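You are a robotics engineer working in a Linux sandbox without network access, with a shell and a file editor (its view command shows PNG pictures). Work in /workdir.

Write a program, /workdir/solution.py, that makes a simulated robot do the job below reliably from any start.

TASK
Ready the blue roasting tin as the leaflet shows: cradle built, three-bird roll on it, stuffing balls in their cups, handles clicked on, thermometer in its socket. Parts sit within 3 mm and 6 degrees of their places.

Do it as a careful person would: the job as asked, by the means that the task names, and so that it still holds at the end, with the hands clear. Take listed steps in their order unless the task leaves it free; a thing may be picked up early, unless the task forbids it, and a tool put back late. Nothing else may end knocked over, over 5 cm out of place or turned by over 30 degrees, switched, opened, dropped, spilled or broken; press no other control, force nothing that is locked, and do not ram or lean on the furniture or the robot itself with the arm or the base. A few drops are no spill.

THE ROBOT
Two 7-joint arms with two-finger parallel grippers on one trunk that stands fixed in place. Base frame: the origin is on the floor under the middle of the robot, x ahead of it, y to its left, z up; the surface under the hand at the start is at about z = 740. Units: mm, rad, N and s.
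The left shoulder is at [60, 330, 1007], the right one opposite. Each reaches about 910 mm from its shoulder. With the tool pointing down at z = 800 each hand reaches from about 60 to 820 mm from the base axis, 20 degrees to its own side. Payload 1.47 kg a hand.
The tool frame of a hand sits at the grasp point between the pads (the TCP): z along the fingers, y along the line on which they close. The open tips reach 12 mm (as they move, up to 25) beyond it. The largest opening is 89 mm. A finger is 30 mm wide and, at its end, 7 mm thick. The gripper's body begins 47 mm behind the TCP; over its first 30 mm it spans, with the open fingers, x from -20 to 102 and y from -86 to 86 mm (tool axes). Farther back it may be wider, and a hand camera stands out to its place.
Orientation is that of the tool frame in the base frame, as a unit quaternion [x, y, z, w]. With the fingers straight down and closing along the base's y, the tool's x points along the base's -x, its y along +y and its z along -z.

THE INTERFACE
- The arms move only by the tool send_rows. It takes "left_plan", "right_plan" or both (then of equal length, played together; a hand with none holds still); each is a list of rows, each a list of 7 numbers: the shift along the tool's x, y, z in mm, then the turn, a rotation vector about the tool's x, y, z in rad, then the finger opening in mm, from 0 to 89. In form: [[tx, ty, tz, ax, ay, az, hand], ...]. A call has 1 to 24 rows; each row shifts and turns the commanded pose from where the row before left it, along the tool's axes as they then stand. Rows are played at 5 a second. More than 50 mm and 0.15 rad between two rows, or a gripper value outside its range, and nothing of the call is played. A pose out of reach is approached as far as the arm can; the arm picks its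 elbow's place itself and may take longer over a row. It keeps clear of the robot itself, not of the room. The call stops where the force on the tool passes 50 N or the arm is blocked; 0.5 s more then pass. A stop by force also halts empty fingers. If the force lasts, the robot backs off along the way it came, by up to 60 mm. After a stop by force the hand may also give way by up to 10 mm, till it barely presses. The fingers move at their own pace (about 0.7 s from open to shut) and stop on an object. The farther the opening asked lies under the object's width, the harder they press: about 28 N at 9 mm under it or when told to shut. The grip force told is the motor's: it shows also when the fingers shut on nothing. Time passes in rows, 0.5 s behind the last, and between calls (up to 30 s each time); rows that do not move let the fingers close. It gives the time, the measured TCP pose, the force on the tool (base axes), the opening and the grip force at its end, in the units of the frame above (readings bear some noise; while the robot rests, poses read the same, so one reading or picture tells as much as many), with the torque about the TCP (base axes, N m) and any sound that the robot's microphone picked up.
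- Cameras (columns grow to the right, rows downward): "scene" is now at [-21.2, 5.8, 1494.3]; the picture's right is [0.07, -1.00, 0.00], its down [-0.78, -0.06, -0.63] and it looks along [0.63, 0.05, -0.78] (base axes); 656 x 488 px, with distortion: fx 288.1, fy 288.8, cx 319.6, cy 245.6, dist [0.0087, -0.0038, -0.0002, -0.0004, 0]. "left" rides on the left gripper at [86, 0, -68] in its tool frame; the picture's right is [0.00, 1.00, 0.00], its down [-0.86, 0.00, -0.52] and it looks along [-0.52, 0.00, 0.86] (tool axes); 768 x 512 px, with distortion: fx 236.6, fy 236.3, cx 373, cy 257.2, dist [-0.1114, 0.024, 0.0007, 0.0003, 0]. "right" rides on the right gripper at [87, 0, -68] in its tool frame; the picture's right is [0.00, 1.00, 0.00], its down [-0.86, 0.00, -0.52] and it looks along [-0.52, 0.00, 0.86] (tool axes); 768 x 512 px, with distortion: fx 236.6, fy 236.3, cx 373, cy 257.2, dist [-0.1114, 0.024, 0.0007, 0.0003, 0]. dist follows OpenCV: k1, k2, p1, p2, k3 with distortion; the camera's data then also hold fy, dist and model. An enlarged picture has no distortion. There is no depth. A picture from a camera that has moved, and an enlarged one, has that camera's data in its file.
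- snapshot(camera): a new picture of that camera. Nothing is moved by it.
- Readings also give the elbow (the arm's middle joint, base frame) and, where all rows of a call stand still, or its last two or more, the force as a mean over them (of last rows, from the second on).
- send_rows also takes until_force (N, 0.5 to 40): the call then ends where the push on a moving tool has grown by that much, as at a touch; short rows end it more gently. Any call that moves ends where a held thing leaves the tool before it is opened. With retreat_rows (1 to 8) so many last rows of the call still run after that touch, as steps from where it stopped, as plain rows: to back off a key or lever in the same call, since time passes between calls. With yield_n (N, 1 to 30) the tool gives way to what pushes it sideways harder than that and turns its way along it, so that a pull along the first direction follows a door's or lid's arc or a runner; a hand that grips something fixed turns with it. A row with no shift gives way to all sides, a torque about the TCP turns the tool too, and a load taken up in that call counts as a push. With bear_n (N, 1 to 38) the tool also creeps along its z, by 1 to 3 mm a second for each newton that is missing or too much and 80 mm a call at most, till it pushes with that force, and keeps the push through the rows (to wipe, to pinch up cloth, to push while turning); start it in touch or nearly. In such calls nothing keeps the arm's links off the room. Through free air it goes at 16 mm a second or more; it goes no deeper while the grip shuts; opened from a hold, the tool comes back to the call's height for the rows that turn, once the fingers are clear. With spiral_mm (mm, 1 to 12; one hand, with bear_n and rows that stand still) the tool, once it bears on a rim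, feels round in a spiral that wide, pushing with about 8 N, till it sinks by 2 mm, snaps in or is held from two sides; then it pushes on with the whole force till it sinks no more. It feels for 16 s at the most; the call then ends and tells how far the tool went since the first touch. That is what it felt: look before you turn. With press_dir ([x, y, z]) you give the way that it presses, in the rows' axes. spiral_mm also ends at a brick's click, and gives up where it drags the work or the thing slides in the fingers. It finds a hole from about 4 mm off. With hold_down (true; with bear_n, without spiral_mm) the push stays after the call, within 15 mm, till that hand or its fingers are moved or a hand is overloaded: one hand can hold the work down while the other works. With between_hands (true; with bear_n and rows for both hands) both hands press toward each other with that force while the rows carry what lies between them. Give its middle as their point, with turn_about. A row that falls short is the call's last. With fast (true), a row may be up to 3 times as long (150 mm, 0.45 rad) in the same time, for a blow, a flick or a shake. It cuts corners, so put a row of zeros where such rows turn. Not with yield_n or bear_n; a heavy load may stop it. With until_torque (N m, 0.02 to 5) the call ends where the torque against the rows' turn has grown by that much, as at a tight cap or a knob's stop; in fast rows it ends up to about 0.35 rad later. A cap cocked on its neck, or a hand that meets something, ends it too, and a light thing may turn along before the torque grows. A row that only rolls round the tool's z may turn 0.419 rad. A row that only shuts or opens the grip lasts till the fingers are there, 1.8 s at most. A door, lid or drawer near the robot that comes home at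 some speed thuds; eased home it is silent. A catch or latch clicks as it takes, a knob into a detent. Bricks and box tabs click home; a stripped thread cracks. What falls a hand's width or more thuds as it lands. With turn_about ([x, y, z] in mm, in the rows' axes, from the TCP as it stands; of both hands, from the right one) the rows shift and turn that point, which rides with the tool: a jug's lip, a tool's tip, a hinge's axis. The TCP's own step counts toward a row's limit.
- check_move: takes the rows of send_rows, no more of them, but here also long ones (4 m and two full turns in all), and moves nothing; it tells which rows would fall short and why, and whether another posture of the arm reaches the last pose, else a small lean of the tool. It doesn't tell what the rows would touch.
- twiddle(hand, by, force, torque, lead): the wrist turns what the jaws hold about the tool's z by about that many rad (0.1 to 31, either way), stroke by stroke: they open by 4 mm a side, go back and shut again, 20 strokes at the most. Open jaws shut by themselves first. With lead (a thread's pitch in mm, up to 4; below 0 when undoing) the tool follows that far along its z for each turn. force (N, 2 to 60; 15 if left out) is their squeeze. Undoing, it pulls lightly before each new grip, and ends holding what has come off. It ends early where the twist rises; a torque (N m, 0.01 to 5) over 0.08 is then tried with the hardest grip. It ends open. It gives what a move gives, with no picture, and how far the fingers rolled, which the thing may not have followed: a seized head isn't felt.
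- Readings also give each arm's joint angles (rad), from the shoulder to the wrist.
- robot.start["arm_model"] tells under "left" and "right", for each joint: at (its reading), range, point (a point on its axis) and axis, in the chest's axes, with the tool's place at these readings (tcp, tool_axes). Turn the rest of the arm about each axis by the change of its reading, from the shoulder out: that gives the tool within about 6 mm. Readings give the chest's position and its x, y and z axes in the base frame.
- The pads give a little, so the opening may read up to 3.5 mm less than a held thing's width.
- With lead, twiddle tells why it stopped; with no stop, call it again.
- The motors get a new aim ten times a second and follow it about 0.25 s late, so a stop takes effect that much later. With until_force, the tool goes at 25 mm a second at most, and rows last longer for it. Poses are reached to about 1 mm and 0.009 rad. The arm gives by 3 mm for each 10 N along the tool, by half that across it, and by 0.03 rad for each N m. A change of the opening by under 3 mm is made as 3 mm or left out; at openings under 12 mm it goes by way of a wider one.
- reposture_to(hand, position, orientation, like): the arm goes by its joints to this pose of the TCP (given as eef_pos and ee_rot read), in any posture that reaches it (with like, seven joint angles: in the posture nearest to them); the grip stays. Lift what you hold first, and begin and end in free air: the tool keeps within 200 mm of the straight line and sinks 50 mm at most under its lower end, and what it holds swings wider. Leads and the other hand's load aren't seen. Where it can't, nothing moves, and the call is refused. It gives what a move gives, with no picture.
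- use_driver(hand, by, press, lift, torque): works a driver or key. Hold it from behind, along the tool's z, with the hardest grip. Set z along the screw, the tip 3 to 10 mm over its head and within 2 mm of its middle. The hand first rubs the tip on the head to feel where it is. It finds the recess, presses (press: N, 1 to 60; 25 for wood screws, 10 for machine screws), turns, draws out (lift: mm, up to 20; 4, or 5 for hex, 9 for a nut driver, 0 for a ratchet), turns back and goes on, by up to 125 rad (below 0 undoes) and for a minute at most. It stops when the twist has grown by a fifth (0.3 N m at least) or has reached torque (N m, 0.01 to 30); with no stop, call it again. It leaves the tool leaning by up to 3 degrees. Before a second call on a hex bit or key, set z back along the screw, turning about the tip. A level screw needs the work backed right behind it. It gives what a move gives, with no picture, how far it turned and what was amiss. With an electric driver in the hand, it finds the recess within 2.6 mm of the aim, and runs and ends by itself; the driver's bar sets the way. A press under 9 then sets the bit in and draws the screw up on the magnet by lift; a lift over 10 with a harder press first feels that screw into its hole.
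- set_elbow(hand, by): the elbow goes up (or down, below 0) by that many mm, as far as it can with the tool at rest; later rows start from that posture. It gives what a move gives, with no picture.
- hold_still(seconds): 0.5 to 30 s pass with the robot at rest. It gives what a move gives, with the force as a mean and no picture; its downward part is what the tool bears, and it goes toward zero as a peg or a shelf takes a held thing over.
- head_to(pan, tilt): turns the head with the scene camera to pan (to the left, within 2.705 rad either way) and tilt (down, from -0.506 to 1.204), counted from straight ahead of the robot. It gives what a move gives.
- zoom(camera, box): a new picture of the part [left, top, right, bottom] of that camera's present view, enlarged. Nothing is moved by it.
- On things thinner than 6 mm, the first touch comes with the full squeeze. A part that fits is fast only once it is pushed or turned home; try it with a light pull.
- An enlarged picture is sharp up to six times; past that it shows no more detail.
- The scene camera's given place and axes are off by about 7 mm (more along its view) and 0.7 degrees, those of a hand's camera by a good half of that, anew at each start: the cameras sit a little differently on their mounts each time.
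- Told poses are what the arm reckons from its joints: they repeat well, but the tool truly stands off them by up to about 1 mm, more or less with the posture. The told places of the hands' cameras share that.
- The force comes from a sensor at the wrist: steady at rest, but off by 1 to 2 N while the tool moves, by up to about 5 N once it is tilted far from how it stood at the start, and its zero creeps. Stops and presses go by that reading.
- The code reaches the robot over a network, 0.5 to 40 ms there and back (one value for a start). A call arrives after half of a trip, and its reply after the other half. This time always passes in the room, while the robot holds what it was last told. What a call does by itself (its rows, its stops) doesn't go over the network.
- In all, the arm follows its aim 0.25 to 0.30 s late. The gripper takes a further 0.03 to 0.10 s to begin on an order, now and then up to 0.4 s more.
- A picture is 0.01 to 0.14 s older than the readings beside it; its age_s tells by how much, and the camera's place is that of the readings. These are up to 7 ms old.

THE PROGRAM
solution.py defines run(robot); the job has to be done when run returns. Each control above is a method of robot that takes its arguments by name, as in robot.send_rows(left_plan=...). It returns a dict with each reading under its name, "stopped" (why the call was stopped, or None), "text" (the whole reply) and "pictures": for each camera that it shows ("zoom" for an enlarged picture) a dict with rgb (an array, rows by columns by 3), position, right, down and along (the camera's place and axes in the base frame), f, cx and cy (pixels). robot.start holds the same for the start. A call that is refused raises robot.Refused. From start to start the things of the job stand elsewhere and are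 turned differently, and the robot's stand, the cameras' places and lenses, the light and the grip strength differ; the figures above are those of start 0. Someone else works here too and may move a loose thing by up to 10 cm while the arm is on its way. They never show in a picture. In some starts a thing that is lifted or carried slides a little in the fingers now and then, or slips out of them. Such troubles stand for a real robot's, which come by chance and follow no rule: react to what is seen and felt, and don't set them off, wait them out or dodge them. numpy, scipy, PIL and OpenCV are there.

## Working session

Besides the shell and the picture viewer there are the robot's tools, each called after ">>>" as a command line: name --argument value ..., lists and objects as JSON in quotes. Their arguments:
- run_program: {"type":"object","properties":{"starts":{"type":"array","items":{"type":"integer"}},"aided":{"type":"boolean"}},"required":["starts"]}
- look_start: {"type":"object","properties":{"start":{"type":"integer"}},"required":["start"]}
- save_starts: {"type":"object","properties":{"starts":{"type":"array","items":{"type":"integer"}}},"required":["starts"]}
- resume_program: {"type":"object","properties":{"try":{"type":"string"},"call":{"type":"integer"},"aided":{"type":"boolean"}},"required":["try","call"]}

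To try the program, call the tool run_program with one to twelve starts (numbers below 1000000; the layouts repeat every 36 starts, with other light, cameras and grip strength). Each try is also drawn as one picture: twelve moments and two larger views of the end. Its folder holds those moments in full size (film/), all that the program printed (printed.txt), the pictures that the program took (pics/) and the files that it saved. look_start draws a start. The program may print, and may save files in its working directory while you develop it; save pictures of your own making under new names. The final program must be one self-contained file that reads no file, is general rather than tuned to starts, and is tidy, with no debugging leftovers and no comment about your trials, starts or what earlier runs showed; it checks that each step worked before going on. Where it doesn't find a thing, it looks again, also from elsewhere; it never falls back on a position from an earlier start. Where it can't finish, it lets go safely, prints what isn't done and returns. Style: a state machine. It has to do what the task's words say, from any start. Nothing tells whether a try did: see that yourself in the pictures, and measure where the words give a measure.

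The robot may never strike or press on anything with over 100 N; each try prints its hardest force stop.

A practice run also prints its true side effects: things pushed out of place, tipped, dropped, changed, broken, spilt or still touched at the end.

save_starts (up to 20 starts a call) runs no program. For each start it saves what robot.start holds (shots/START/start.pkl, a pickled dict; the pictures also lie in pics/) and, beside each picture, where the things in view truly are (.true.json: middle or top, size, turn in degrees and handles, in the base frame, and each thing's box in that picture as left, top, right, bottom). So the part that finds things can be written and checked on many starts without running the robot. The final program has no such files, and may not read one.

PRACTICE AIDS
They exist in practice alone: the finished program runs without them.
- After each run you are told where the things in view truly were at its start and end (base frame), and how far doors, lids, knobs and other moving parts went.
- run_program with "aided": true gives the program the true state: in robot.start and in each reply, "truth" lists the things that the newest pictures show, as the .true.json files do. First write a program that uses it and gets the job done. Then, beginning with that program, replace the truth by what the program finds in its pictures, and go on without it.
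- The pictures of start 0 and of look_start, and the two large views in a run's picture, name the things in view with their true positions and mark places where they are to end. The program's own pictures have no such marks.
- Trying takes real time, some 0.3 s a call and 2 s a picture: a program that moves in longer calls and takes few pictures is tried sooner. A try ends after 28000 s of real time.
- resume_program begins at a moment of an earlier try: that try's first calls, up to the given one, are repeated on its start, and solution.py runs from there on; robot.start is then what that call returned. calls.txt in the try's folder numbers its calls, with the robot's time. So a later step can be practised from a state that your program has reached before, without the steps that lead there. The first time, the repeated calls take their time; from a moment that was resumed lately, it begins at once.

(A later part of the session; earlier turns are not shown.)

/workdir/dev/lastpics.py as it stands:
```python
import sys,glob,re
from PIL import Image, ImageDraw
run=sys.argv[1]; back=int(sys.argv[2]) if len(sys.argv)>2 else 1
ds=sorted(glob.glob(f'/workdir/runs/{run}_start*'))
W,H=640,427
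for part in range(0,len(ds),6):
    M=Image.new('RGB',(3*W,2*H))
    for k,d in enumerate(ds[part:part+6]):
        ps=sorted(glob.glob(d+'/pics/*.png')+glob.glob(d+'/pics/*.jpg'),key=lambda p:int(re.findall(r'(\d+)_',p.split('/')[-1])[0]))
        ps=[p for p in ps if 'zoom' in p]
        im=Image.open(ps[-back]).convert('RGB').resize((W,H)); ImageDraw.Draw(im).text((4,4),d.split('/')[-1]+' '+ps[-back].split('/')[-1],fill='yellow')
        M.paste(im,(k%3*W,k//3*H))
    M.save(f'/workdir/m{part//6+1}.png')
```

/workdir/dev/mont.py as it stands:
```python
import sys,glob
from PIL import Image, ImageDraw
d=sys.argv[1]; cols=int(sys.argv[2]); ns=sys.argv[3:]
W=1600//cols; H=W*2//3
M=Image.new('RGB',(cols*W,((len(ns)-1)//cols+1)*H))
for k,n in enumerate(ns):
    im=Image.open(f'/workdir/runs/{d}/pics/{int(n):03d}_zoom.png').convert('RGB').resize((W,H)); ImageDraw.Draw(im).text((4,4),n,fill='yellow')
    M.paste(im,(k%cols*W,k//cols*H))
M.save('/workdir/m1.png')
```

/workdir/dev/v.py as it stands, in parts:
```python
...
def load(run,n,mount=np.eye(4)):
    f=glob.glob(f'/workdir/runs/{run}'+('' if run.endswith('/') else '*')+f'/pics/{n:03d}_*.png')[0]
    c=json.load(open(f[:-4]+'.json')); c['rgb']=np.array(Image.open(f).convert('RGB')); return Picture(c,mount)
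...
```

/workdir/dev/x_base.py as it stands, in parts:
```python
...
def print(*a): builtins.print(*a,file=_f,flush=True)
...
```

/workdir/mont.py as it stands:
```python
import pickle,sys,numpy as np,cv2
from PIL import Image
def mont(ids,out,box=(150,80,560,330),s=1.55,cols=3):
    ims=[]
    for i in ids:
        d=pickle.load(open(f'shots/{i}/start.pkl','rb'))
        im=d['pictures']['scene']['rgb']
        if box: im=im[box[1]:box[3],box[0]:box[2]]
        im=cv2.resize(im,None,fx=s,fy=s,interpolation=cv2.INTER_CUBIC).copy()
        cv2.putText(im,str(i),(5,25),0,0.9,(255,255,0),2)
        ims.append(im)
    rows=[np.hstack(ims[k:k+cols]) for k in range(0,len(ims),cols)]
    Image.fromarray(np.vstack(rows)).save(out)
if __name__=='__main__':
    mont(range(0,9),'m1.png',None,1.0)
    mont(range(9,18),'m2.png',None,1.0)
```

>>> run_program --starts '[273,309,274,275,276,277,278,279,280,281,282,283]'

```text
start 273: the program ran to its end; ended at 1327 s after 767 calls; force stops 0; side effects: none; picture: runs/105_start273/film.png
truly, at the start (base frame, mm): blue roasting tin middle [565.0, 160.0, 758.0], turned -90.0 degrees; cradle frame middle [475.0, 449.0, 791.0], turned -96.0 degrees; cradle frame middle [470.0, 401.0, 791.0], turned -96.0 degrees; cradle rod middle [615.0, 448.0, 759.0], turned -93.0 degrees; cradle rod middle [647.0, 446.0, 759.0], turned -93.0 degrees; cradle rod middle [679.0, 445.0, 759.0], turned -93.0 degrees; cradle rod middle [711.0, 443.0, 759.0], turned -93.0 degrees; cradle rod middle [743.0, 442.0, 759.0], turned -93.0 degrees; three-bird roll middle [629.0, -140.0, 772.0], turned -90.0 degrees; stuffing ball middle [340.0, -36.0, 755.0], turned 40.0 degrees; stuffing ball middle [532.0, -215.0, 759.0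], turned 33.0 degrees; stuffing ball middle [475.0, -220.0, 759.0], turned -86.0 degrees; stuffing ball middle [702.0, -122.0, 756.0], turned -146.0 degrees; stuffing ball middle [408.0, -29.0, 755.0], turned -20.0 degrees; stuffing ball middle [766.0, -150.0, 755.0], turned -79.0 degrees; stuffing ball middle [801.0, -88.0, 755.0], turned 93.0 degrees
truly, at the end (base frame, mm): blue roasting tin middle [565.0, 160.0, 758.0], turned -90.0 degrees; cradle frame middle [565.0, 255.0, 787.0], turned -90.0 degrees; cradle frame middle [565.0, 65.0, 787.0], turned -90.0 degrees; cradle rod middle [566.0, 161.0, 770.0], turned 90.0 degrees; cradle rod middle [587.0, 159.0, 780.0], turned 90.0 degrees; cradle rod middle [543.0, 159.0, 780.0], turned 90.0 degrees; cradle rod middle [607.0, 158.0, 786.0], turned 90.0 degrees; cradle rod middle [523.0, 159.0, 786.0], turned 90.0 degrees; three-bird roll middle [565.0, 160.0, 803.0], turned -90.0 degrees; stuffing ball middle [650.0, 192.0, 759.0], turned 100.0 degrees; stuffing ball middle [480.0, 60.0, 759.0], turned 103.0 degrees; stuffing ball middle [651.0, 258.0, 759.0], turned -87.0 degrees; stuffing ball middle [477.0, 192.0, 759.0], turned -138.0 degrees; stuffing ball middle [651.0, 126.0, 759.0], turned 25.0 degrees; stuffing ball middle [479.0, 127.0, 759.0], turned -94.0 degrees; stuffing ball middle [480.0, 258.0, 759.0], turned 74.0 degrees
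Setback: the ball doesn't sit right.
Setback: the ball isn't where it was.

start 309: the program ran to its end; ended at 1560 s after 829 calls; force stops 0; side effects: roast roll broken; picture: runs/105_start309/film.png
truly, at the start (base frame, mm): blue roasting tin middle [565.0, 160.0, 758.0], turned -90.0 degrees; cradle frame middle [475.0, 449.0, 791.0], turned -96.0 degrees; cradle frame middle [470.0, 401.0, 791.0], turned -96.0 degrees; cradle rod middle [615.0, 448.0, 759.0], turned -93.0 degrees; cradle rod middle [647.0, 446.0, 759.0], turned -93.0 degrees; cradle rod middle [679.0, 445.0, 759.0], turned -93.0 degrees; cradle rod middle [711.0, 443.0, 759.0], turned -93.0 degrees; cradle rod middle [743.0, 442.0, 759.0], turned -93.0 degrees; three-bird roll middle [629.0, -140.0, 772.0], turned -90.0 degrees; stuffing ball middle [340.0, -36.0, 755.0], turned 40.0 degrees; stuffing ball middle [532.0, -215.0, 759.0], turned 33.0 degrees; stuffing ball middle [475.0, -220.0, 759.0], turned -86.0 degrees; stuffing ball middle [702.0, -122.0, 756.0], turned -146.0 degrees; stuffing ball middle [408.0, -29.0, 755.0], turned -20.0 degrees; stuffing ball middle [766.0, -150.0, 755.0], turned -79.0 degrees; stuffing ball middle [801.0, -88.0, 755.0], turned 93.0 degrees
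truly, at the end (base frame, mm): blue roasting tin middle [565.0, 160.0, 758.0], turned -90.0 degrees; cradle frame middle [564.0, 65.0, 787.0], turned -90.0 degrees; cradle frame middle [564.0, 255.0, 787.0], turned -90.0 degrees; cradle rod middle [607.0, 160.0, 786.0], turned 90.0 degrees; cradle rod middle [522.0, 162.0, 786.0], turned 90.0 degrees; cradle rod middle [564.0, 158.0, 770.0], turned 90.0 degrees; cradle rod middle [586.0, 161.0, 780.0], turned 90.0 degrees; cradle rod middle [543.0, 161.0, 780.0], turned -90.0 degrees; three-bird roll middle [617.0, -138.0, 766.0], turned -88.0 degrees; stuffing ball middle [340.0, -36.0, 755.0], turned 40.0 degrees; stuffing ball middle [532.0, -215.0, 759.0], turned 33.0 degrees; stuffing ball middle [475.0, -220.0, 759.0], turned -86.0 degrees; stuffing ball middle [702.0, -122.0, 755.0], turned -146.0 degrees; stuffing ball middle [408.0, -29.0, 755.0], turned -20.0 degrees; stuffing ball middle [766.0, -150.0, 755.0], turned -79.0 degrees; stuffing ball middle [801.0, -88.0, 755.0], turned 93.0 degrees
Setback: the frame isn't where it was in the fingers.
Setback: the frame didn't come up.
Setback: the arm was stopped on its way.
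Setback: the roll has slipped out of the fingers.
Setback: the roll has slipped out of the fingers.
Setback: a roll is not in sight.
Setback: the roll has slipped out of the fingers.
Setback: a roll is not in sight.
Setback: the roll didn't come up.
Setback: the roll has slipped out of the fingers.
Setback: a roll is not in sight.
Setback: the roll has slipped out of the fingers.
Stopped because the roll has slipped out of the fingers. Not in place: 1 x roll, 8 x ball, 2 x handle, 1 x thermometer.

start 274: the program ran to its end; ended at 1433 s after 794 calls; force stops 0; side effects: none; picture: runs/105_start274/film.png
truly, at the start (base frame, mm): blue roasting tin middle [565.0, 110.0, 758.0], turned -90.0 degrees; cradle frame middle [516.0, 360.0, 791.0], turned -102.0 degrees; cradle frame middle [506.0, 313.0, 791.0], turned -102.0 degrees; cradle rod middle [610.0, 406.0, 759.0], turned -85.0 degrees; cradle rod middle [642.0, 408.0, 759.0], turned -85.0 degrees; cradle rod middle [674.0, 411.0, 759.0], turned -85.0 degrees; cradle rod middle [706.0, 414.0, 759.0], turned -85.0 degrees; cradle rod middle [737.0, 417.0, 759.0], turned -85.0 degrees; three-bird roll middle [629.0, -190.0, 772.0], turned -90.0 degrees; stuffing ball middle [409.0, 48.0, 755.0], turned -147.0 degrees; stuffing ball middle [718.0, -128.0, 755.0], turned 97.0 degrees; stuffing ball middle [555.0, -183.0, 759.0], turned -127.0 degrees; stuffing ball middle [290.0, -182.0, 755.0], turned 170.0 degrees; stuffing ball middle [350.0, -149.0, 755.0], turned -52.0 degrees; stuffing ball middle [757.0, -109.0, 755.0], turned -18.0 degrees; stuffing ball middle [711.0, -232.0, 755.0], turned -169.0 degrees
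truly, at the end (base frame, mm): blue roasting tin middle [564.0, 98.0, 758.0], turned -90.0 degrees; cradle frame middle [564.0, 3.0, 787.0], turned -90.0 degrees; cradle frame middle [563.0, 193.0, 787.0], turned -90.0 degrees; cradle rod middle [565.0, 100.0, 770.0], turned 90.0 degrees; cradle rod middle [586.0, 99.0, 780.0], turned 90.0 degrees; cradle rod middle [542.0, 99.0, 780.0], turned 90.0 degrees; cradle rod middle [606.0, 99.0, 786.0], turned 90.0 degrees; cradle rod middle [522.0, 98.0, 786.0], turned 91.0 degrees; three-bird roll middle [564.0, 97.0, 803.0], turned -90.0 degrees; stuffing ball middle [649.0, 133.0, 759.0], turned -102.0 degrees; stuffing ball middle [649.0, 67.0, 759.0], turned 102.0 degrees; stuffing ball middle [650.0, 1.0, 759.0], turned -142.0 degrees; stuffing ball middle [478.0, 196.0, 759.0], turned -47.0 degrees; stuffing ball middle [477.0, 65.0, 759.0], turned -81.0 degrees; stuffing ball middle [477.0, 132.0, 759.0], turned -22.0 degrees; stuffing ball middle [477.0, -2.0, 759.0], turned -167.0 degrees
Setback: the arm was stopped on its way.
Setback: the handle can't be brought to its place.
Setback: the tin is not in sight.
Setback: a frame isn't in its slot.

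start 275: the program ran to its end; ended at 1154 s after 695 calls; force stops 0; side effects: none; picture: runs/105_start275/film.png
truly, at the start (base frame, mm): blue roasting tin middle [413.0, 124.0, 758.0], turned 8.0 degrees; cradle frame middle [482.0, 351.0, 791.0], turned -85.0 degrees; cradle frame middle [487.0, 303.0, 791.0], turned -85.0 degrees; cradle rod middle [590.0, 404.0, 759.0], turned -83.0 degrees; cradle rod middle [622.0, 408.0, 759.0], turned -83.0 degrees; cradle rod middle [653.0, 411.0, 759.0], turned -83.0 degrees; cradle rod middle [685.0, 415.0, 759.0], turned -83.0 degrees; cradle rod middle [717.0, 418.0, 759.0], turned -83.0 degrees; three-bird roll middle [629.0, -190.0, 772.0], turned -90.0 degrees; stuffing ball middle [614.0, 12.0, 755.0], turned -166.0 degrees; stuffing ball middle [721.0, -72.0, 755.0], turned 97.0 degrees; stuffing ball middle [539.0, -167.0, 759.0], turned 110.0 degrees; stuffing ball middle [555.0, -105.0, 759.0], turned -4.0 degrees; stuffing ball middle [785.0, -158.0, 755.0], turned -168.0 degrees; stuffing ball middle [413.0, -275.0, 755.0], turned -86.0 degrees; stuffing ball middle [402.0, -157.0, 755.0], turned 167.0 degrees
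truly, at the end (base frame, mm): blue roasting tin middle [413.0, 124.0, 758.0], turned 8.0 degrees; cradle frame middle [507.0, 138.0, 787.0], turned -172.0 degrees; cradle frame middle [319.0, 110.0, 787.0], turned -172.0 degrees; cradle rod middle [412.0, 124.0, 770.0], turned -172.0 degrees; cradle rod middle [415.0, 102.0, 780.0], turned -172.0 degrees; cradle rod middle [409.0, 146.0, 780.0], turned -172.0 degrees; cradle rod middle [418.0, 83.0, 786.0], turned -171.0 degrees; cradle rod middle [407.0, 165.0, 786.0], turned -171.0 degrees; three-bird roll middle [413.0, 124.0, 803.0], turned -172.0 degrees; stuffing ball middle [524.0, 53.0, 759.0], turned -94.0 degrees; stuffing ball middle [328.0, 25.0, 759.0], turned 150.0 degrees; stuffing ball middle [458.0, 44.0, 759.0], turned -164.0 degrees; stuffing ball middle [498.0, 224.0, 759.0], turned -3.0 degrees; stuffing ball middle [302.0, 195.0, 759.0], turned 5.0 degrees; stuffing ball middle [367.0, 206.0, 759.0], turned -4.0 degrees; stuffing ball middle [393.0, 35.0, 759.0], turned 145.0 degrees
Setback: the ball isn't where it was.

start 276: the program ran to its end; ended at 1361 s after 818 calls; force stops 0; side effects: none; picture: runs/105_start276/film.png
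truly, at the start (base frame, mm): blue roasting tin middle [615.0, 160.0, 758.0], turned -90.0 degrees; cradle frame middle [483.0, 399.0, 791.0], turned -90.0 degrees; cradle frame middle [483.0, 351.0, 791.0], turned -90.0 degrees; cradle rod middle [667.0, 442.0, 759.0], turned -95.0 degrees; cradle rod middle [699.0, 439.0, 759.0], turned -95.0 degrees; cradle rod middle [731.0, 436.0, 759.0], turned -95.0 degrees; cradle rod middle [763.0, 433.0, 759.0], turned -95.0 degrees; cradle rod middle [795.0, 430.0, 759.0], turned -95.0 degrees; three-bird roll middle [679.0, -140.0, 772.0], turned -90.0 degrees; stuffing ball middle [440.0, 202.0, 755.0], turned -44.0 degrees; stuffing ball middle [397.0, -21.0, 755.0], turned -48.0 degrees; stuffing ball middle [454.0, 130.0, 755.0], turned -29.0 degrees; stuffing ball middle [375.0, -238.0, 755.0], turned -50.0 degrees; stuffing ball middle [605.0, -58.0, 759.0], turned -82.0 degrees; stuffing ball middle [791.0, -35.0, 755.0], turned 37.0 degrees; stuffing ball middle [768.0, -156.0, 755.0], turned -69.0 degrees
truly, at the end (base frame, mm): blue roasting tin middle [615.0, 160.0, 758.0], turned -90.0 degrees; cradle frame middle [615.0, 255.0, 787.0], turned -90.0 degrees; cradle frame middle [616.0, 65.0, 787.0], turned -90.0 degrees; cradle rod middle [615.0, 160.0, 770.0], turned 91.0 degrees; cradle rod middle [637.0, 160.0, 780.0], turned 90.0 degrees; cradle rod middle [593.0, 160.0, 780.0], turned 90.0 degrees; cradle rod middle [658.0, 161.0, 786.0], turned 90.0 degrees; cradle rod middle [574.0, 160.0, 786.0], turned 90.0 degrees; three-bird roll middle [615.0, 160.0, 803.0], turned -90.0 degrees; stuffing ball middle [701.0, 194.0, 759.0], turned -30.0 degrees; stuffing ball middle [530.0, 61.0, 759.0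], turned 6.0 degrees; stuffing ball middle [701.0, 62.0, 759.0], turned 0.0 degrees; stuffing ball middle [529.0, 127.0, 759.0], turned 10.0 degrees; stuffing ball middle [701.0, 128.0, 759.0], turned -6.0 degrees; stuffing ball middle [529.0, 259.0, 759.0], turned 23.0 degrees; stuffing ball middle [529.0, 193.0, 759.0], turned -84.0 degrees
Setback: the thermometer isn't where it was.

start 277: the program ran to its end; ended at 1169 s after 710 calls; force stops 0; side effects: none; picture: runs/105_start277/film.png
truly, at the start (base frame, mm): blue roasting tin middle [665.0, 60.0, 758.0], turned -90.0 degrees; cradle frame middle [547.0, 303.0, 791.0], turned -90.0 degrees; cradle frame middle [547.0, 255.0, 791.0], turned -90.0 degrees; cradle rod middle [691.0, 339.0, 759.0], turned -89.0 degrees; cradle rod middle [723.0, 340.0, 759.0], turned -89.0 degrees; cradle rod middle [755.0, 341.0, 759.0], turned -89.0 degrees; cradle rod middle [787.0, 342.0, 759.0], turned -89.0 degrees; cradle rod middle [819.0, 342.0, 759.0], turned -89.0 degrees; three-bird roll middle [729.0, -240.0, 772.0], turned -90.0 degrees; stuffing ball middle [422.0, -129.0, 755.0], turned 144.0 degrees; stuffing ball middle [651.0, -317.0, 759.0], turned 162.0 degrees; stuffing ball middle [665.0, -187.0, 759.0], turned -178.0 degrees; stuffing ball middle [455.0, -22.0, 755.0], turned -90.0 degrees; stuffing ball middle [593.0, -178.0, 759.0], turned 76.0 degrees; stuffing ball middle [506.0, -216.0, 755.0], turned -60.0 degrees; stuffing ball middle [580.0, -300.0, 759.0], turned -168.0 degrees
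truly, at the end (base frame, mm): blue roasting tin middle [665.0, 60.0, 758.0], turned -90.0 degrees; cradle frame middle [666.0, -35.0, 787.0], turned -90.0 degrees; cradle frame middle [666.0, 155.0, 787.0], turned -90.0 degrees; cradle rod middle [666.0, 60.0, 770.0], turned -90.0 degrees; cradle rod middle [688.0, 59.0, 780.0], turned -90.0 degrees; cradle rod middle [644.0, 60.0, 780.0], turned -90.0 degrees; cradle rod middle [708.0, 59.0, 786.0], turned 90.0 degrees; cradle rod middle [624.0, 60.0, 786.0], turned -90.0 degrees; three-bird roll middle [666.0, 59.0, 803.0], turned -90.0 degrees; stuffing ball middle [578.0, 93.0, 759.0], turned 114.0 degrees; stuffing ball middle [579.0, 27.0, 759.0], turned 163.0 degrees; stuffing ball middle [750.0, -39.0, 759.0], turned -179.0 degrees; stuffing ball middle [752.0, 28.0, 759.0], turned 31.0 degrees; stuffing ball middle [750.0, 94.0, 759.0], turned 121.0 degrees; stuffing ball middle [751.0, 160.0, 759.0], turned -23.0 degrees; stuffing ball middle [578.0, -39.0, 759.0], turned -168.0 degrees
Setback: the rod doesn't sit right.

start 278: the program ran to its end; ended at 1325 s after 804 calls; force stops 0; side effects: roast roll broken; picture: runs/105_start278/film.png
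truly, at the start (base frame, mm): blue roasting tin middle [615.0, 160.0, 758.0], turned -90.0 degrees; cradle frame middle [510.0, 397.0, 791.0], turned -92.0 degrees; cradle frame middle [508.0, 349.0, 791.0], turned -92.0 degrees; cradle rod middle [660.0, 453.0, 759.0], turned -98.0 degrees; cradle rod middle [692.0, 448.0, 759.0], turned -98.0 degrees; cradle rod middle [723.0, 443.0, 759.0], turned -98.0 degrees; cradle rod middle [755.0, 439.0, 759.0], turned -98.0 degrees; cradle rod middle [787.0, 434.0, 759.0], turned -98.0 degrees; three-bird roll middle [679.0, -140.0, 772.0], turned -90.0 degrees; stuffing ball middle [788.0, 138.0, 755.0], turned -139.0 degrees; stuffing ball middle [369.0, 8.0, 755.0], turned -26.0 degrees; stuffing ball middle [525.0, -143.0, 759.0], turned 59.0 degrees; stuffing ball middle [464.0, -234.0, 755.0], turned 90.0 degrees; stuffing ball middle [778.0, -36.0, 755.0], turned 2.0 degrees; stuffing ball middle [389.0, 133.0, 755.0], turned -39.0 degrees; stuffing ball middle [372.0, -80.0, 755.0], turned 86.0 degrees
truly, at the end (base frame, mm): blue roasting tin middle [615.0, 160.0, 758.0], turned -90.0 degrees; cradle frame middle [616.0, 255.0, 787.0], turned -90.0 degrees; cradle frame middle [616.0, 65.0, 787.0], turned -90.0 degrees; cradle rod middle [616.0, 160.0, 770.0], turned 90.0 degrees; cradle rod middle [638.0, 159.0, 780.0], turned 90.0 degrees; cradle rod middle [594.0, 162.0, 780.0], turned 90.0 degrees; cradle rod middle [658.0, 161.0, 786.0], turned 90.0 degrees; cradle rod middle [574.0, 160.0, 786.0], turned 90.0 degrees; three-bird roll middle [615.0, 159.0, 801.0], turned 90.0 degrees; stuffing ball middle [528.0, 260.0, 759.0], turned 153.0 degrees; stuffing ball middle [701.0, 127.0, 759.0],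 turned 20.0 degrees; stuffing ball middle [531.0, 127.0, 759.0], turned 67.0 degrees; stuffing ball middle [700.0, 259.0, 759.0], turned 134.0 degrees; stuffing ball middle [530.0, 192.0, 759.0], turned -11.0 degrees; stuffing ball middle [701.0, 60.0, 759.0], turned -5.0 degrees; stuffing ball middle [700.0, 192.0, 759.0], turned 145.0 degrees
Setback: the rod doesn't sit right.
Setback: the rod doesn't sit right.
Setback: the rod doesn't sit right.
Setback: the arm was stopped on its way.

start 279: the program ran to its end; ended at 1211 s after 715 calls; force stops 0; side effects: none; picture: runs/105_start279/film.png
truly, at the start (base frame, mm): blue roasting tin middle [460.0, 159.0, 758.0], turned 80.0 degrees; cradle frame middle [452.0, 420.0, 791.0], turned -97.0 degrees; cradle frame middle [447.0, 372.0, 791.0], turned -97.0 degrees; cradle rod middle [614.0, 464.0, 759.0], turned -86.0 degrees; cradle rod middle [646.0, 466.0, 759.0], turned -86.0 degrees; cradle rod middle [678.0, 469.0, 759.0], turned -86.0 degrees; cradle rod middle [710.0, 471.0, 759.0], turned -86.0 degrees; cradle rod middle [742.0, 473.0, 759.0], turned -86.0 degrees; three-bird roll middle [629.0, -140.0, 772.0], turned -90.0 degrees; stuffing ball middle [702.0, -208.0, 756.0], turned -91.0 degrees; stuffing ball middle [404.0, -233.0, 755.0], turned 95.0 degrees; stuffing ball middle [755.0, -134.0, 755.0], turned 11.0 degrees; stuffing ball middle [508.0, -162.0, 759.0], turned 98.0 degrees; stuffing ball middle [681.0, 172.0, 755.0], turned -6.0 degrees; stuffing ball middle [555.0, -50.0, 759.0], turned 172.0 degrees; stuffing ball middle [382.0, -58.0, 755.0], turned 29.0 degrees
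truly, at the end (base frame, mm): blue roasting tin middle [460.0, 159.0, 758.0], turned 80.0 degrees; cradle frame middle [444.0, 66.0, 787.0], turned -100.0 degrees; cradle frame middle [476.0, 253.0, 787.0], turned -100.0 degrees; cradle rod middle [461.0, 160.0, 770.0], turned 80.0 degrees; cradle rod middle [482.0, 156.0, 780.0], turned 80.0 degrees; cradle rod middle [438.0, 162.0, 780.0], turned -100.0 degrees; cradle rod middle [502.0, 153.0, 786.0], turned 81.0 degrees; cradle rod middle [420.0, 167.0, 786.0], turned 80.0 degrees; three-bird roll middle [460.0, 159.0, 803.0], turned -100.0 degrees; stuffing ball middle [381.0, 206.0, 759.0], turned 170.0 degrees; stuffing ball middle [357.0, 78.0, 759.0], turned 153.0 degrees; stuffing ball middle [371.0, 141.0, 759.0], turned 159.0 degrees; stuffing ball middle [550.0, 177.0, 759.0], turned 134.0 degrees; stuffing ball middle [528.0, 48.0, 759.0], turned -2.0 degrees; stuffing ball middle [538.0, 113.0, 759.0], turned -108.0 degrees; stuffing ball middle [561.0, 242.0, 759.0], turned 64.0 degrees

start 280: the program ran to its end; ended at 1169 s after 719 calls; force stops 0; side effects: none; picture: runs/105_start280/film.png
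truly, at the start (base frame, mm): blue roasting tin middle [565.0, 60.0, 758.0], turned -90.0 degrees; cradle frame middle [491.0, 327.0, 791.0], turned -86.0 degrees; cradle frame middle [494.0, 279.0, 791.0], turned -86.0 degrees; cradle rod middle [583.0, 401.0, 759.0], turned -92.0 degrees; cradle rod middle [615.0, 400.0, 759.0], turned -92.0 degrees; cradle rod middle [647.0, 399.0, 759.0], turned -92.0 degrees; cradle rod middle [679.0, 398.0, 759.0], turned -92.0 degrees; cradle rod middle [711.0, 397.0, 759.0], turned -92.0 degrees; three-bird roll middle [629.0, -240.0, 772.0], turned -90.0 degrees; stuffing ball middle [357.0, 58.0, 755.0], turned 99.0 degrees; stuffing ball middle [389.0, -259.0, 755.0], turned -179.0 degrees; stuffing ball middle [744.0, -186.0, 755.0], turned 129.0 degrees; stuffing ball middle [531.0, -312.0, 759.0], turned 111.0 degrees; stuffing ball middle [364.0, -328.0, 755.0], turned 35.0 degrees; stuffing ball middle [823.0, -153.0, 755.0], turned 0.0 degrees; stuffing ball middle [338.0, -111.0, 755.0], turned 157.0 degrees
truly, at the end (base frame, mm): blue roasting tin middle [565.0, 60.0, 758.0], turned -90.0 degrees; cradle frame middle [566.0, -35.0, 787.0], turned -90.0 degrees; cradle frame middle [566.0, 155.0, 787.0], turned -90.0 degrees; cradle rod middle [524.0, 60.0, 786.0], turned -90.0 degrees; cradle rod middle [607.0, 60.0, 786.0], turned -90.0 degrees; cradle rod middle [544.0, 61.0, 780.0], turned 90.0 degrees; cradle rod middle [566.0, 60.0, 770.0], turned 90.0 degrees; cradle rod middle [588.0, 60.0, 780.0], turned 90.0 degrees; three-bird roll middle [566.0, 60.0, 803.0], turned -90.0 degrees; stuffing ball middle [651.0, 159.0, 759.0], turned 144.0 degrees; stuffing ball middle [479.0, -39.0, 759.0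], turned 166.0 degrees; stuffing ball middle [650.0, 93.0, 759.0], turned 113.0 degrees; stuffing ball middle [651.0, 27.0, 759.0], turned 110.0 degrees; stuffing ball middle [480.0, 93.0, 759.0], turned 36.0 degrees; stuffing ball middle [480.0, 159.0, 759.0], turned -31.0 degrees; stuffing ball middle [479.0, 27.0, 759.0], turned -143.0 degrees
Setback: the rod doesn't sit right.

start 281: the program ran to its end; ended at 1298 s after 800 calls; force stops 0; side effects: none; picture: runs/105_start281/film.png
truly, at the start (base frame, mm): blue roasting tin middle [615.0, 60.0, 758.0], turned -90.0 degrees; cradle frame middle [432.0, 287.0, 791.0], turned -94.0 degrees; cradle frame middle [429.0, 239.0, 791.0], turned -94.0 degrees; cradle rod middle [668.0, 356.0, 759.0], turned -87.0 degrees; cradle rod middle [700.0, 358.0, 759.0], turned -87.0 degrees; cradle rod middle [732.0, 360.0, 759.0], turned -87.0 degrees; cradle rod middle [764.0, 362.0, 759.0], turned -87.0 degrees; cradle rod middle [796.0, 364.0, 759.0], turned -87.0 degrees; three-bird roll middle [679.0, -240.0, 772.0], turned -90.0 degrees; stuffing ball middle [808.0, -191.0, 755.0], turned -25.0 degrees; stuffing ball middle [545.0, -140.0, 759.0], turned 109.0 degrees; stuffing ball middle [591.0, -222.0, 759.0], turned 130.0 degrees; stuffing ball middle [413.0, -312.0, 755.0], turned 35.0 degrees; stuffing ball middle [422.0, -157.0, 755.0], turned -174.0 degrees; stuffing ball middle [574.0, -316.0, 759.0], turned 165.0 degrees; stuffing ball middle [414.0, 2.0, 755.0], turned -11.0 degrees
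truly, at the end (base frame, mm): blue roasting tin middle [615.0, 60.0, 758.0], turned -90.0 degrees; cradle frame middle [615.0, -35.0, 787.0], turned -90.0 degrees; cradle frame middle [616.0, 155.0, 787.0], turned -90.0 degrees; cradle rod middle [616.0, 60.0, 770.0], turned -90.0 degrees; cradle rod middle [637.0, 59.0, 780.0], turned -90.0 degrees; cradle rod middle [594.0, 60.0, 780.0], turned -90.0 degrees; cradle rod middle [657.0, 61.0, 786.0], turned -90.0 degrees; cradle rod middle [574.0, 59.0, 786.0], turned -90.0 degrees; three-bird roll middle [615.0, 59.0, 803.0], turned -90.0 degrees; stuffing ball middle [530.0, 159.0, 759.0], turned -37.0 degrees; stuffing ball middle [528.0, 27.0, 759.0], turned -169.0 degrees; stuffing ball middle [701.0, 26.0, 759.0], turned 115.0 degrees; stuffing ball middle [530.0, 93.0, 759.0], turned 35.0 degrees; stuffing ball middle [700.0, 159.0, 759.0], turned -113.0 degrees; stuffing ball middle [529.0, -39.0, 759.0], turned 170.0 degrees; stuffing ball middle [702.0, 93.0, 759.0], turned 34.0 degrees
Setback: the frame doesn't go down into its place.
Setback: the frame doesn't go down into its place.
Setback: the rod doesn't sit right.
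Setback: the arm was stopped on its way.

start 282: the program ran to its end; ended at 1318 s after 778 calls; force stops 0; side effects: none; picture: runs/105_start282/film.png
truly, at the start (base frame, mm): blue roasting tin middle [665.0, 60.0, 758.0], turned -90.0 degrees; cradle frame middle [604.0, 310.0, 791.0], turned -84.0 degrees; cradle frame middle [609.0, 263.0, 791.0], turned -84.0 degrees; cradle rod middle [715.0, 375.0, 759.0], turned -95.0 degrees; cradle rod middle [747.0, 372.0, 759.0], turned -95.0 degrees; cradle rod middle [779.0, 370.0, 759.0], turned -95.0 degrees; cradle rod middle [811.0, 367.0, 759.0], turned -95.0 degrees; cradle rod middle [842.0, 364.0, 759.0], turned -95.0 degrees; three-bird roll middle [752.0, -237.0, 772.0], turned -89.0 degrees; stuffing ball middle [616.0, -157.0, 759.0], turned 91.0 degrees; stuffing ball middle [663.0, -149.0, 759.0], turned 77.0 degrees; stuffing ball middle [669.0, -315.0, 759.0], turned 3.0 degrees; stuffing ball middle [601.0, -318.0, 759.0], turned 127.0 degrees; stuffing ball middle [513.0, -145.0, 755.0], turned -87.0 degrees; stuffing ball middle [855.0, -160.0, 755.0], turned -27.0 degrees; stuffing ball middle [379.0, -139.0, 755.0], turned -79.0 degrees
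truly, at the end (base frame, mm): blue roasting tin middle [665.0, 60.0, 758.0], turned -90.0 degrees; cradle frame middle [665.0, -35.0, 787.0], turned -90.0 degrees; cradle frame middle [665.0, 155.0, 787.0], turned -90.0 degrees; cradle rod middle [643.0, 60.0, 780.0], turned 90.0 degrees; cradle rod middle [687.0, 60.0, 780.0], turned 90.0 degrees; cradle rod middle [665.0, 59.0, 770.0], turned 90.0 degrees; cradle rod middle [707.0, 60.0, 786.0], turned 90.0 degrees; cradle rod middle [623.0, 61.0, 786.0], turned 90.0 degrees; three-bird roll middle [665.0, 60.0, 803.0], turned -90.0 degrees; stuffing ball middle [579.0, -39.0, 759.0], turned 73.0 degrees; stuffing ball middle [750.0, -39.0, 759.0], turned 73.0 degrees; stuffing ball middle [580.0, 27.0, 759.0], turned 2.0 degrees; stuffing ball middle [579.0, 93.0, 759.0], turned 127.0 degrees; stuffing ball middle [750.0, 94.0, 759.0], turned -41.0 degrees; stuffing ball middle [578.0, 160.0, 759.0], turned -61.0 degrees; stuffing ball middle [751.0, 160.0, 759.0], turned -28.0 degrees
Setback: the rod doesn't sit right.

start 283: the program ran to its end; ended at 1155 s after 690 calls; force stops 0; side effects: none; picture: runs/105_start283/film.png
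truly, at the start (base frame, mm): blue roasting tin middle [615.0, 210.0, 758.0], turned -90.0 degrees; cradle frame middle [498.0, 449.0, 791.0], turned -91.0 degrees; cradle frame middle [498.0, 401.0, 791.0], turned -91.0 degrees; cradle rod middle [661.0, 497.0, 759.0], turned -95.0 degrees; cradle rod middle [693.0, 494.0, 759.0], turned -95.0 degrees; cradle rod middle [725.0, 491.0, 759.0], turned -95.0 degrees; cradle rod middle [757.0, 488.0, 759.0], turned -95.0 degrees; cradle rod middle [789.0, 485.0, 759.0], turned -95.0 degrees; three-bird roll middle [679.0, -90.0, 772.0], turned -90.0 degrees; stuffing ball middle [416.0, 219.0, 755.0], turned -30.0 degrees; stuffing ball middle [797.0, -23.0, 755.0], turned 2.0 degrees; stuffing ball middle [363.0, -131.0, 755.0], turned 148.0 degrees; stuffing ball middle [782.0, -83.0, 755.0], turned -24.0 degrees; stuffing ball middle [435.0, -50.0, 755.0], turned -46.0 degrees; stuffing ball middle [372.0, 107.0, 755.0], turned -166.0 degrees; stuffing ball middle [603.0, -141.0, 759.0], turned -21.0 degrees
truly, at the end (base frame, mm): blue roasting tin middle [615.0, 210.0, 758.0], turned -90.0 degrees; cradle frame middle [615.0, 115.0, 787.0], turned -90.0 degrees; cradle frame middle [615.0, 305.0, 787.0], turned -90.0 degrees; cradle rod middle [615.0, 212.0, 770.0], turned 89.0 degrees; cradle rod middle [637.0, 210.0, 780.0], turned 90.0 degrees; cradle rod middle [593.0, 210.0, 780.0], turned 90.0 degrees; cradle rod middle [658.0, 209.0, 786.0], turned 90.0 degrees; cradle rod middle [574.0, 211.0, 786.0], turned 90.0 degrees; three-bird roll middle [615.0, 209.0, 803.0], turned -90.0 degrees; stuffing ball middle [701.0, 111.0, 759.0], turned -15.0 degrees; stuffing ball middle [530.0, 308.0, 759.0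], turned 4.0 degrees; stuffing ball middle [528.0, 177.0, 759.0], turned -152.0 degrees; stuffing ball middle [530.0, 243.0, 759.0], turned -30.0 degrees; stuffing ball middle [701.0, 243.0, 759.0], turned 0.0 degrees; stuffing ball middle [701.0, 178.0, 759.0], turned -137.0 degrees; stuffing ball middle [529.0, 111.0, 759.0], turned 24.0 degrees
```

```bash
cd /workdir && python3 dev/lastpics.py 105
```

```text
(no output)
```

View /workdir/m1.png

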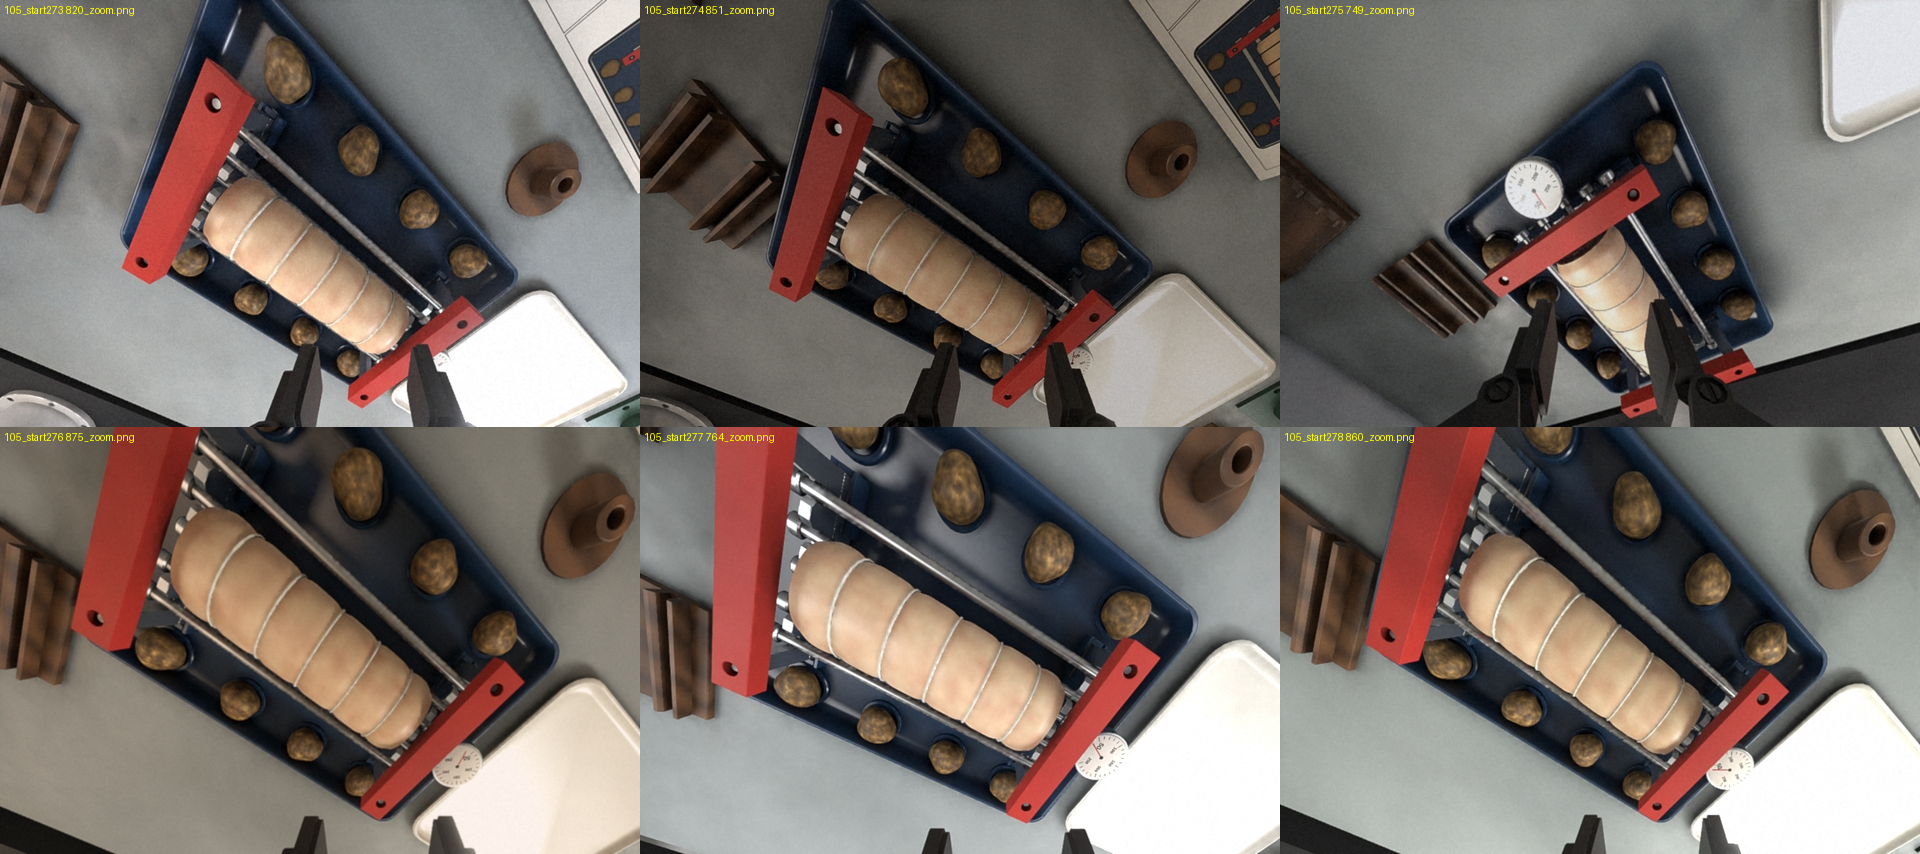

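View /workdir/m2.png

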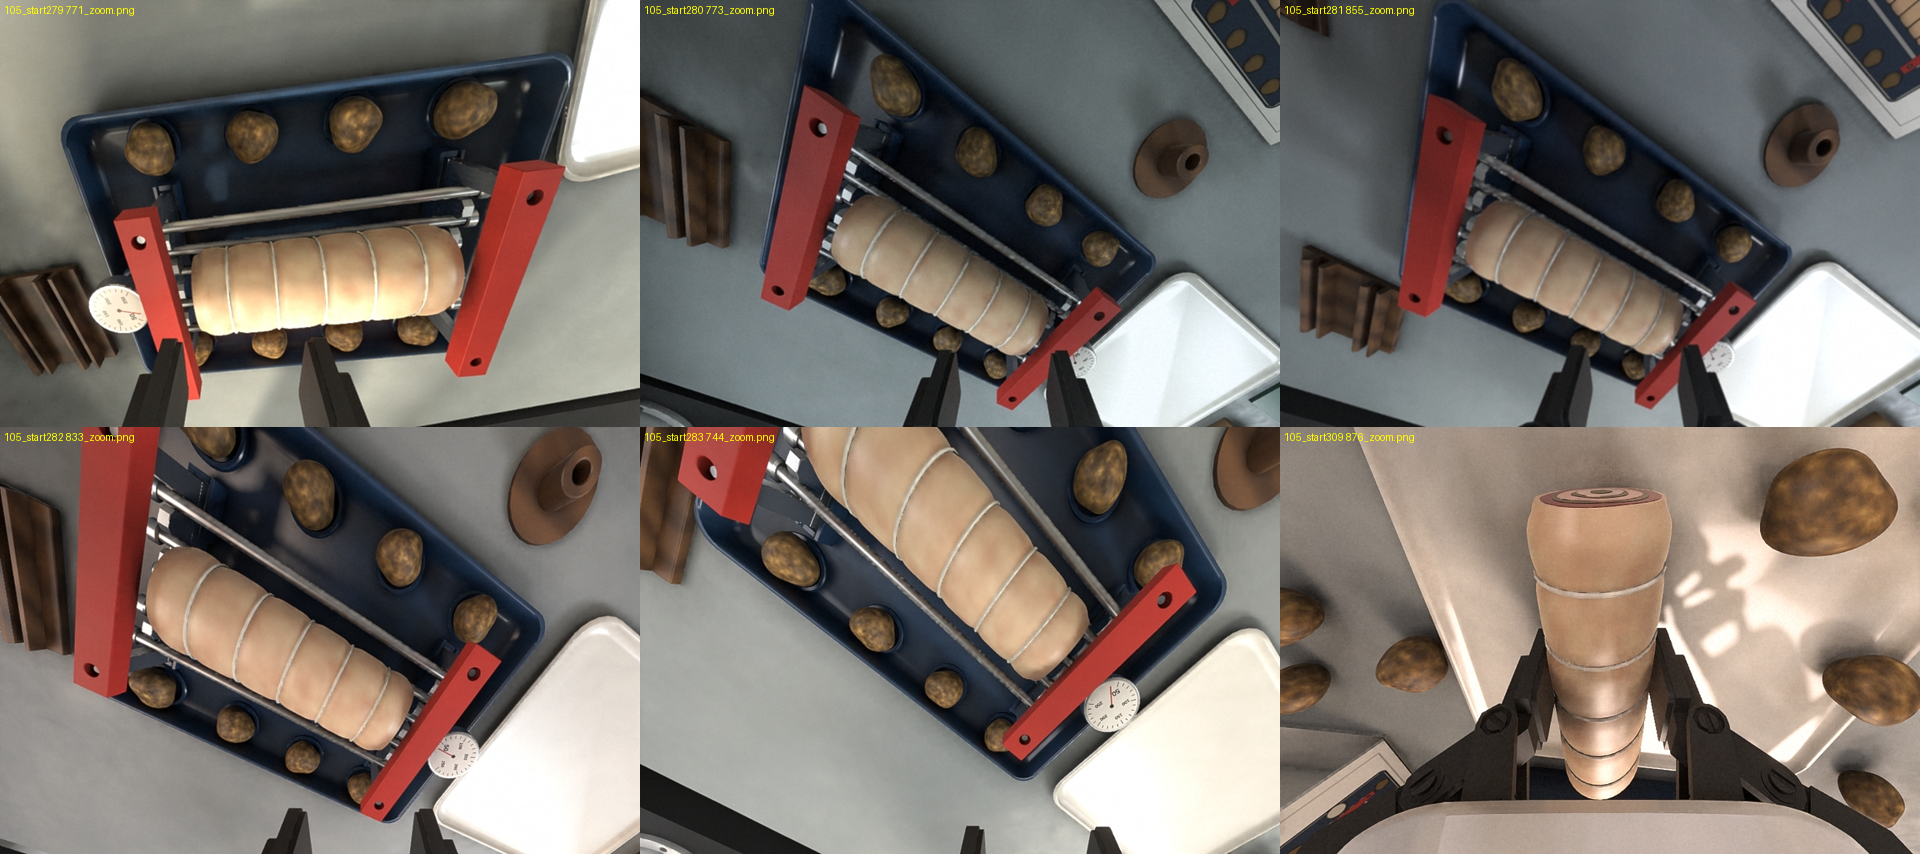

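```bash
cd /workdir && python3 - <<'EOF'
import json,glob,re,numpy as np
for s,lo,hi in ((278,330,470),(274,690,860)):
    print(s)
    for f in sorted(glob.glob(f'/workdir/runs/105_start{s}/pics/*_zoom.json'),key=lambda p:int(re.findall(r'(\d+)_zoom',p)[0])):
        d=json.load(open(f)); n=int(re.findall(r'(\d+)_zoom',f)[0])
        if lo<n<hi: print(n,'S' if d['position'][2]>1400 else tuple(int(v) for v in d['position']),end='; ')
    print()
EOF
```

```text
278
335 (658, 74, 937); 337 (612, 74, 936); 343 (729, 530, 904); 345 (773, 524, 911); 347 (788, 523, 874); 351 (792, 522, 841); 353 (792, 522, 891); 359 (566, 94, 938); 360 (566, 94, 938); 362 (583, 77, 924); 363 (582, 77, 924); 373 (588, 79, 941); 375 (543, 79, 945); 379 (543, 76, 943); 381 (588, 77, 940); 383 (595, 74, 902); 387 (590, 75, 869); 389 (590, 75, 919); 391 (575, 73, 919); 392 (575, 73, 919); 403 (575, 73, 941); 405 (530, 72, 941); 408 (724, 188, 984); 410 (719, 71, 984); 413 (590, -225, 896); 415 (631, -225, 912); 417 (643, -227, 877); 422 (653, -227, 848); 424 (652, -227, 896); 429 (722, 188, 985); 431 (718, 70, 984); 434 (711, 22, 1006); 437 (659, -81, 1030); 440 (580, -168, 1005); 445 (736, -36, 979); 448 (695, -119, 998); 451 (631, -186, 978); 453 (602, -207, 894); 455 (644, -206, 909); 457 (659, -210, 874); 462 (670, -209, 843); 464 (670, -208, 894); 469 (614, 245, 937); 
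274
692 (628, 387, 904); 695 (625, 389, 867); 703 S; 704 S; 705 S; 706 S; 707 S; 708 S; 711 (676, 357, 1001); 714 (684, 220, 1000); 717 (562, 156, 1000); 720 (624, 306, 932); 722 (617, 262, 932); 724 (616, 262, 896); 727 (617, 262, 864); 730 (617, 261, 915); 732 (652, 206, 974); 734 (652, 161, 974); 736 (651, 251, 974); 740 S; 741 S; 742 S; 743 S; 744 S; 745 S; 748 (650, 202, 974); 750 (650, 156, 974); 752 (650, 247, 974); 754 (649, 201, 975); 775 (650, 195, 994); 777 (651, 150, 993); 781 (731, -9, 907); 783 (768, 16, 914); 785 (774, 17, 876); 788 (778, 20, 845); 790 (778, 20, 896); 793 (475, -137, 896); 803 (566, -139, 827); 805 (543, -100, 828); 808 (512, -105, 800); 811 (495, -116, 775); 813 (495, -116, 825); 816 (565, -16, 990); 817 (565, -16, 990); 819 (565, -10, 992); 820 (565, -10, 992); 844 (567, -47, 984); 846 (611, -46, 983); 849 (605, 186, 1003); 851 (653, 113, 985); 
```

View /workdir/runs/105_start274/film.png

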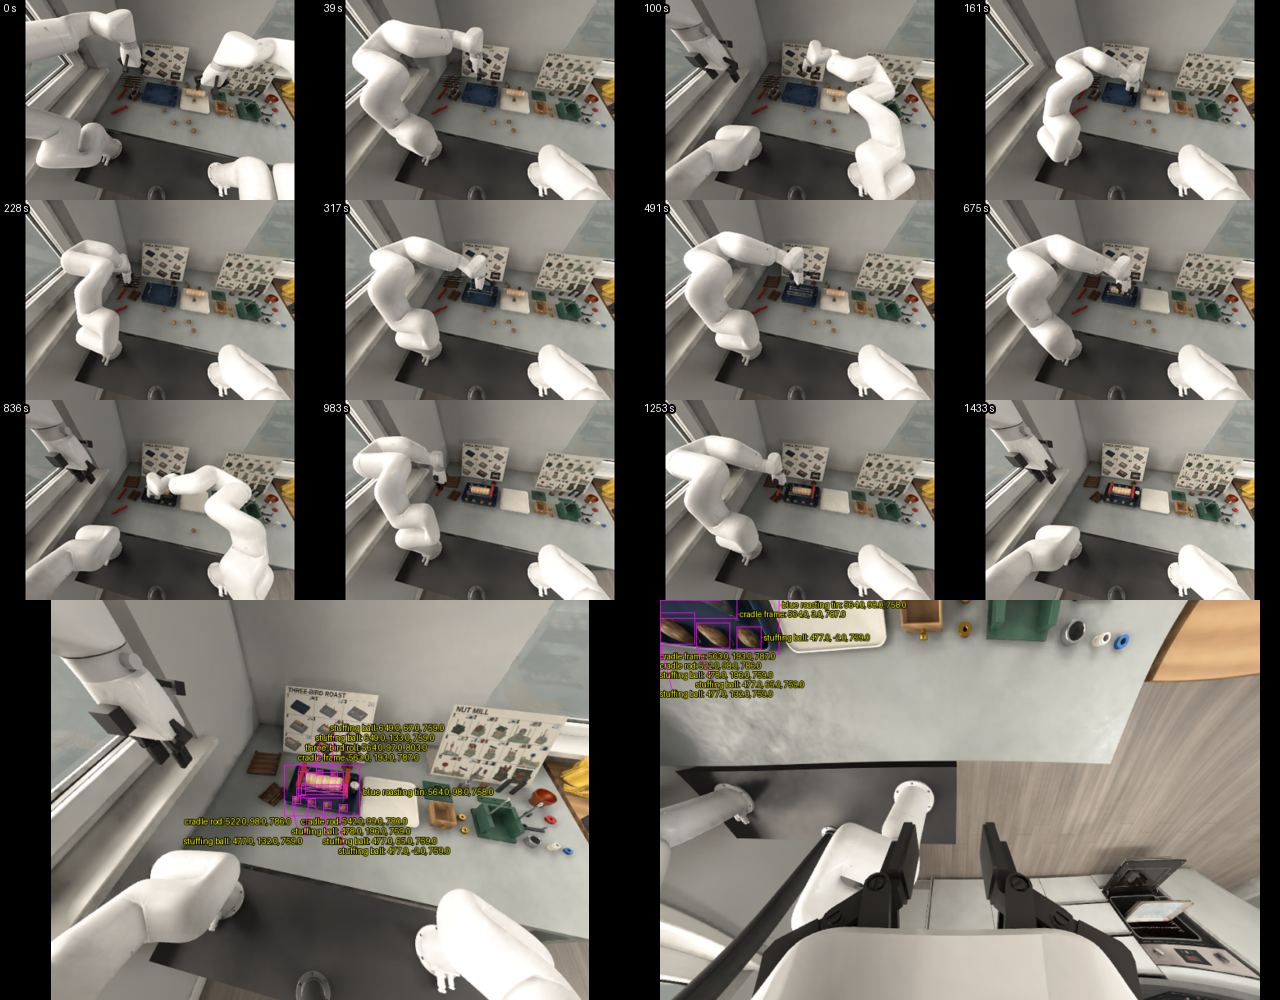

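```bash
cd /workdir && python3 - <<'EOF'
import json,glob,re,numpy as np
for s,lo,hi in ((274,600,700),):
    for f in sorted(glob.glob(f'/workdir/runs/105_start{s}/pics/*_zoom.json'),key=lambda p:int(re.findall(r'(\d+)_zoom',p)[0])):
        d=json.load(open(f)); n=int(re.findall(r'(\d+)_zoom',f)[0])
        if lo<n<hi: print(n,'S' if d['position'][2]>1400 else tuple(int(v) for v in d['position']),end='; ')
EOF
python3 dev/mont.py 105_start278 4 417 422 424 429 431 437 453 464 && cp m1.png m2.png
```

```text
615 (652, 16, 994); 617 (652, -28, 994); 619 (581, 366, 899); 621 (587, 411, 907); 624 (627, 431, 836); 627 (617, 433, 807); 630 (617, 432, 856); 635 (670, 128, 984); 637 (664, 11, 983); 640 (612, 408, 1001); 643 (678, 287, 1000); 646 (598, 177, 1001); 652 (620, 437, 917); 654 (661, 431, 896); 657 (637, 406, 884); 664 S; 665 S; 666 S; 667 S; 668 S; 669 S; 672 (642, 241, 914); 674 (664, 280, 907); 680 (548, 430, 1001); 683 (660, 352, 1001); 686 (635, 217, 1001); 690 (668, 365, 900); 692 (628, 387, 904); 695 (625, 389, 867); 
```

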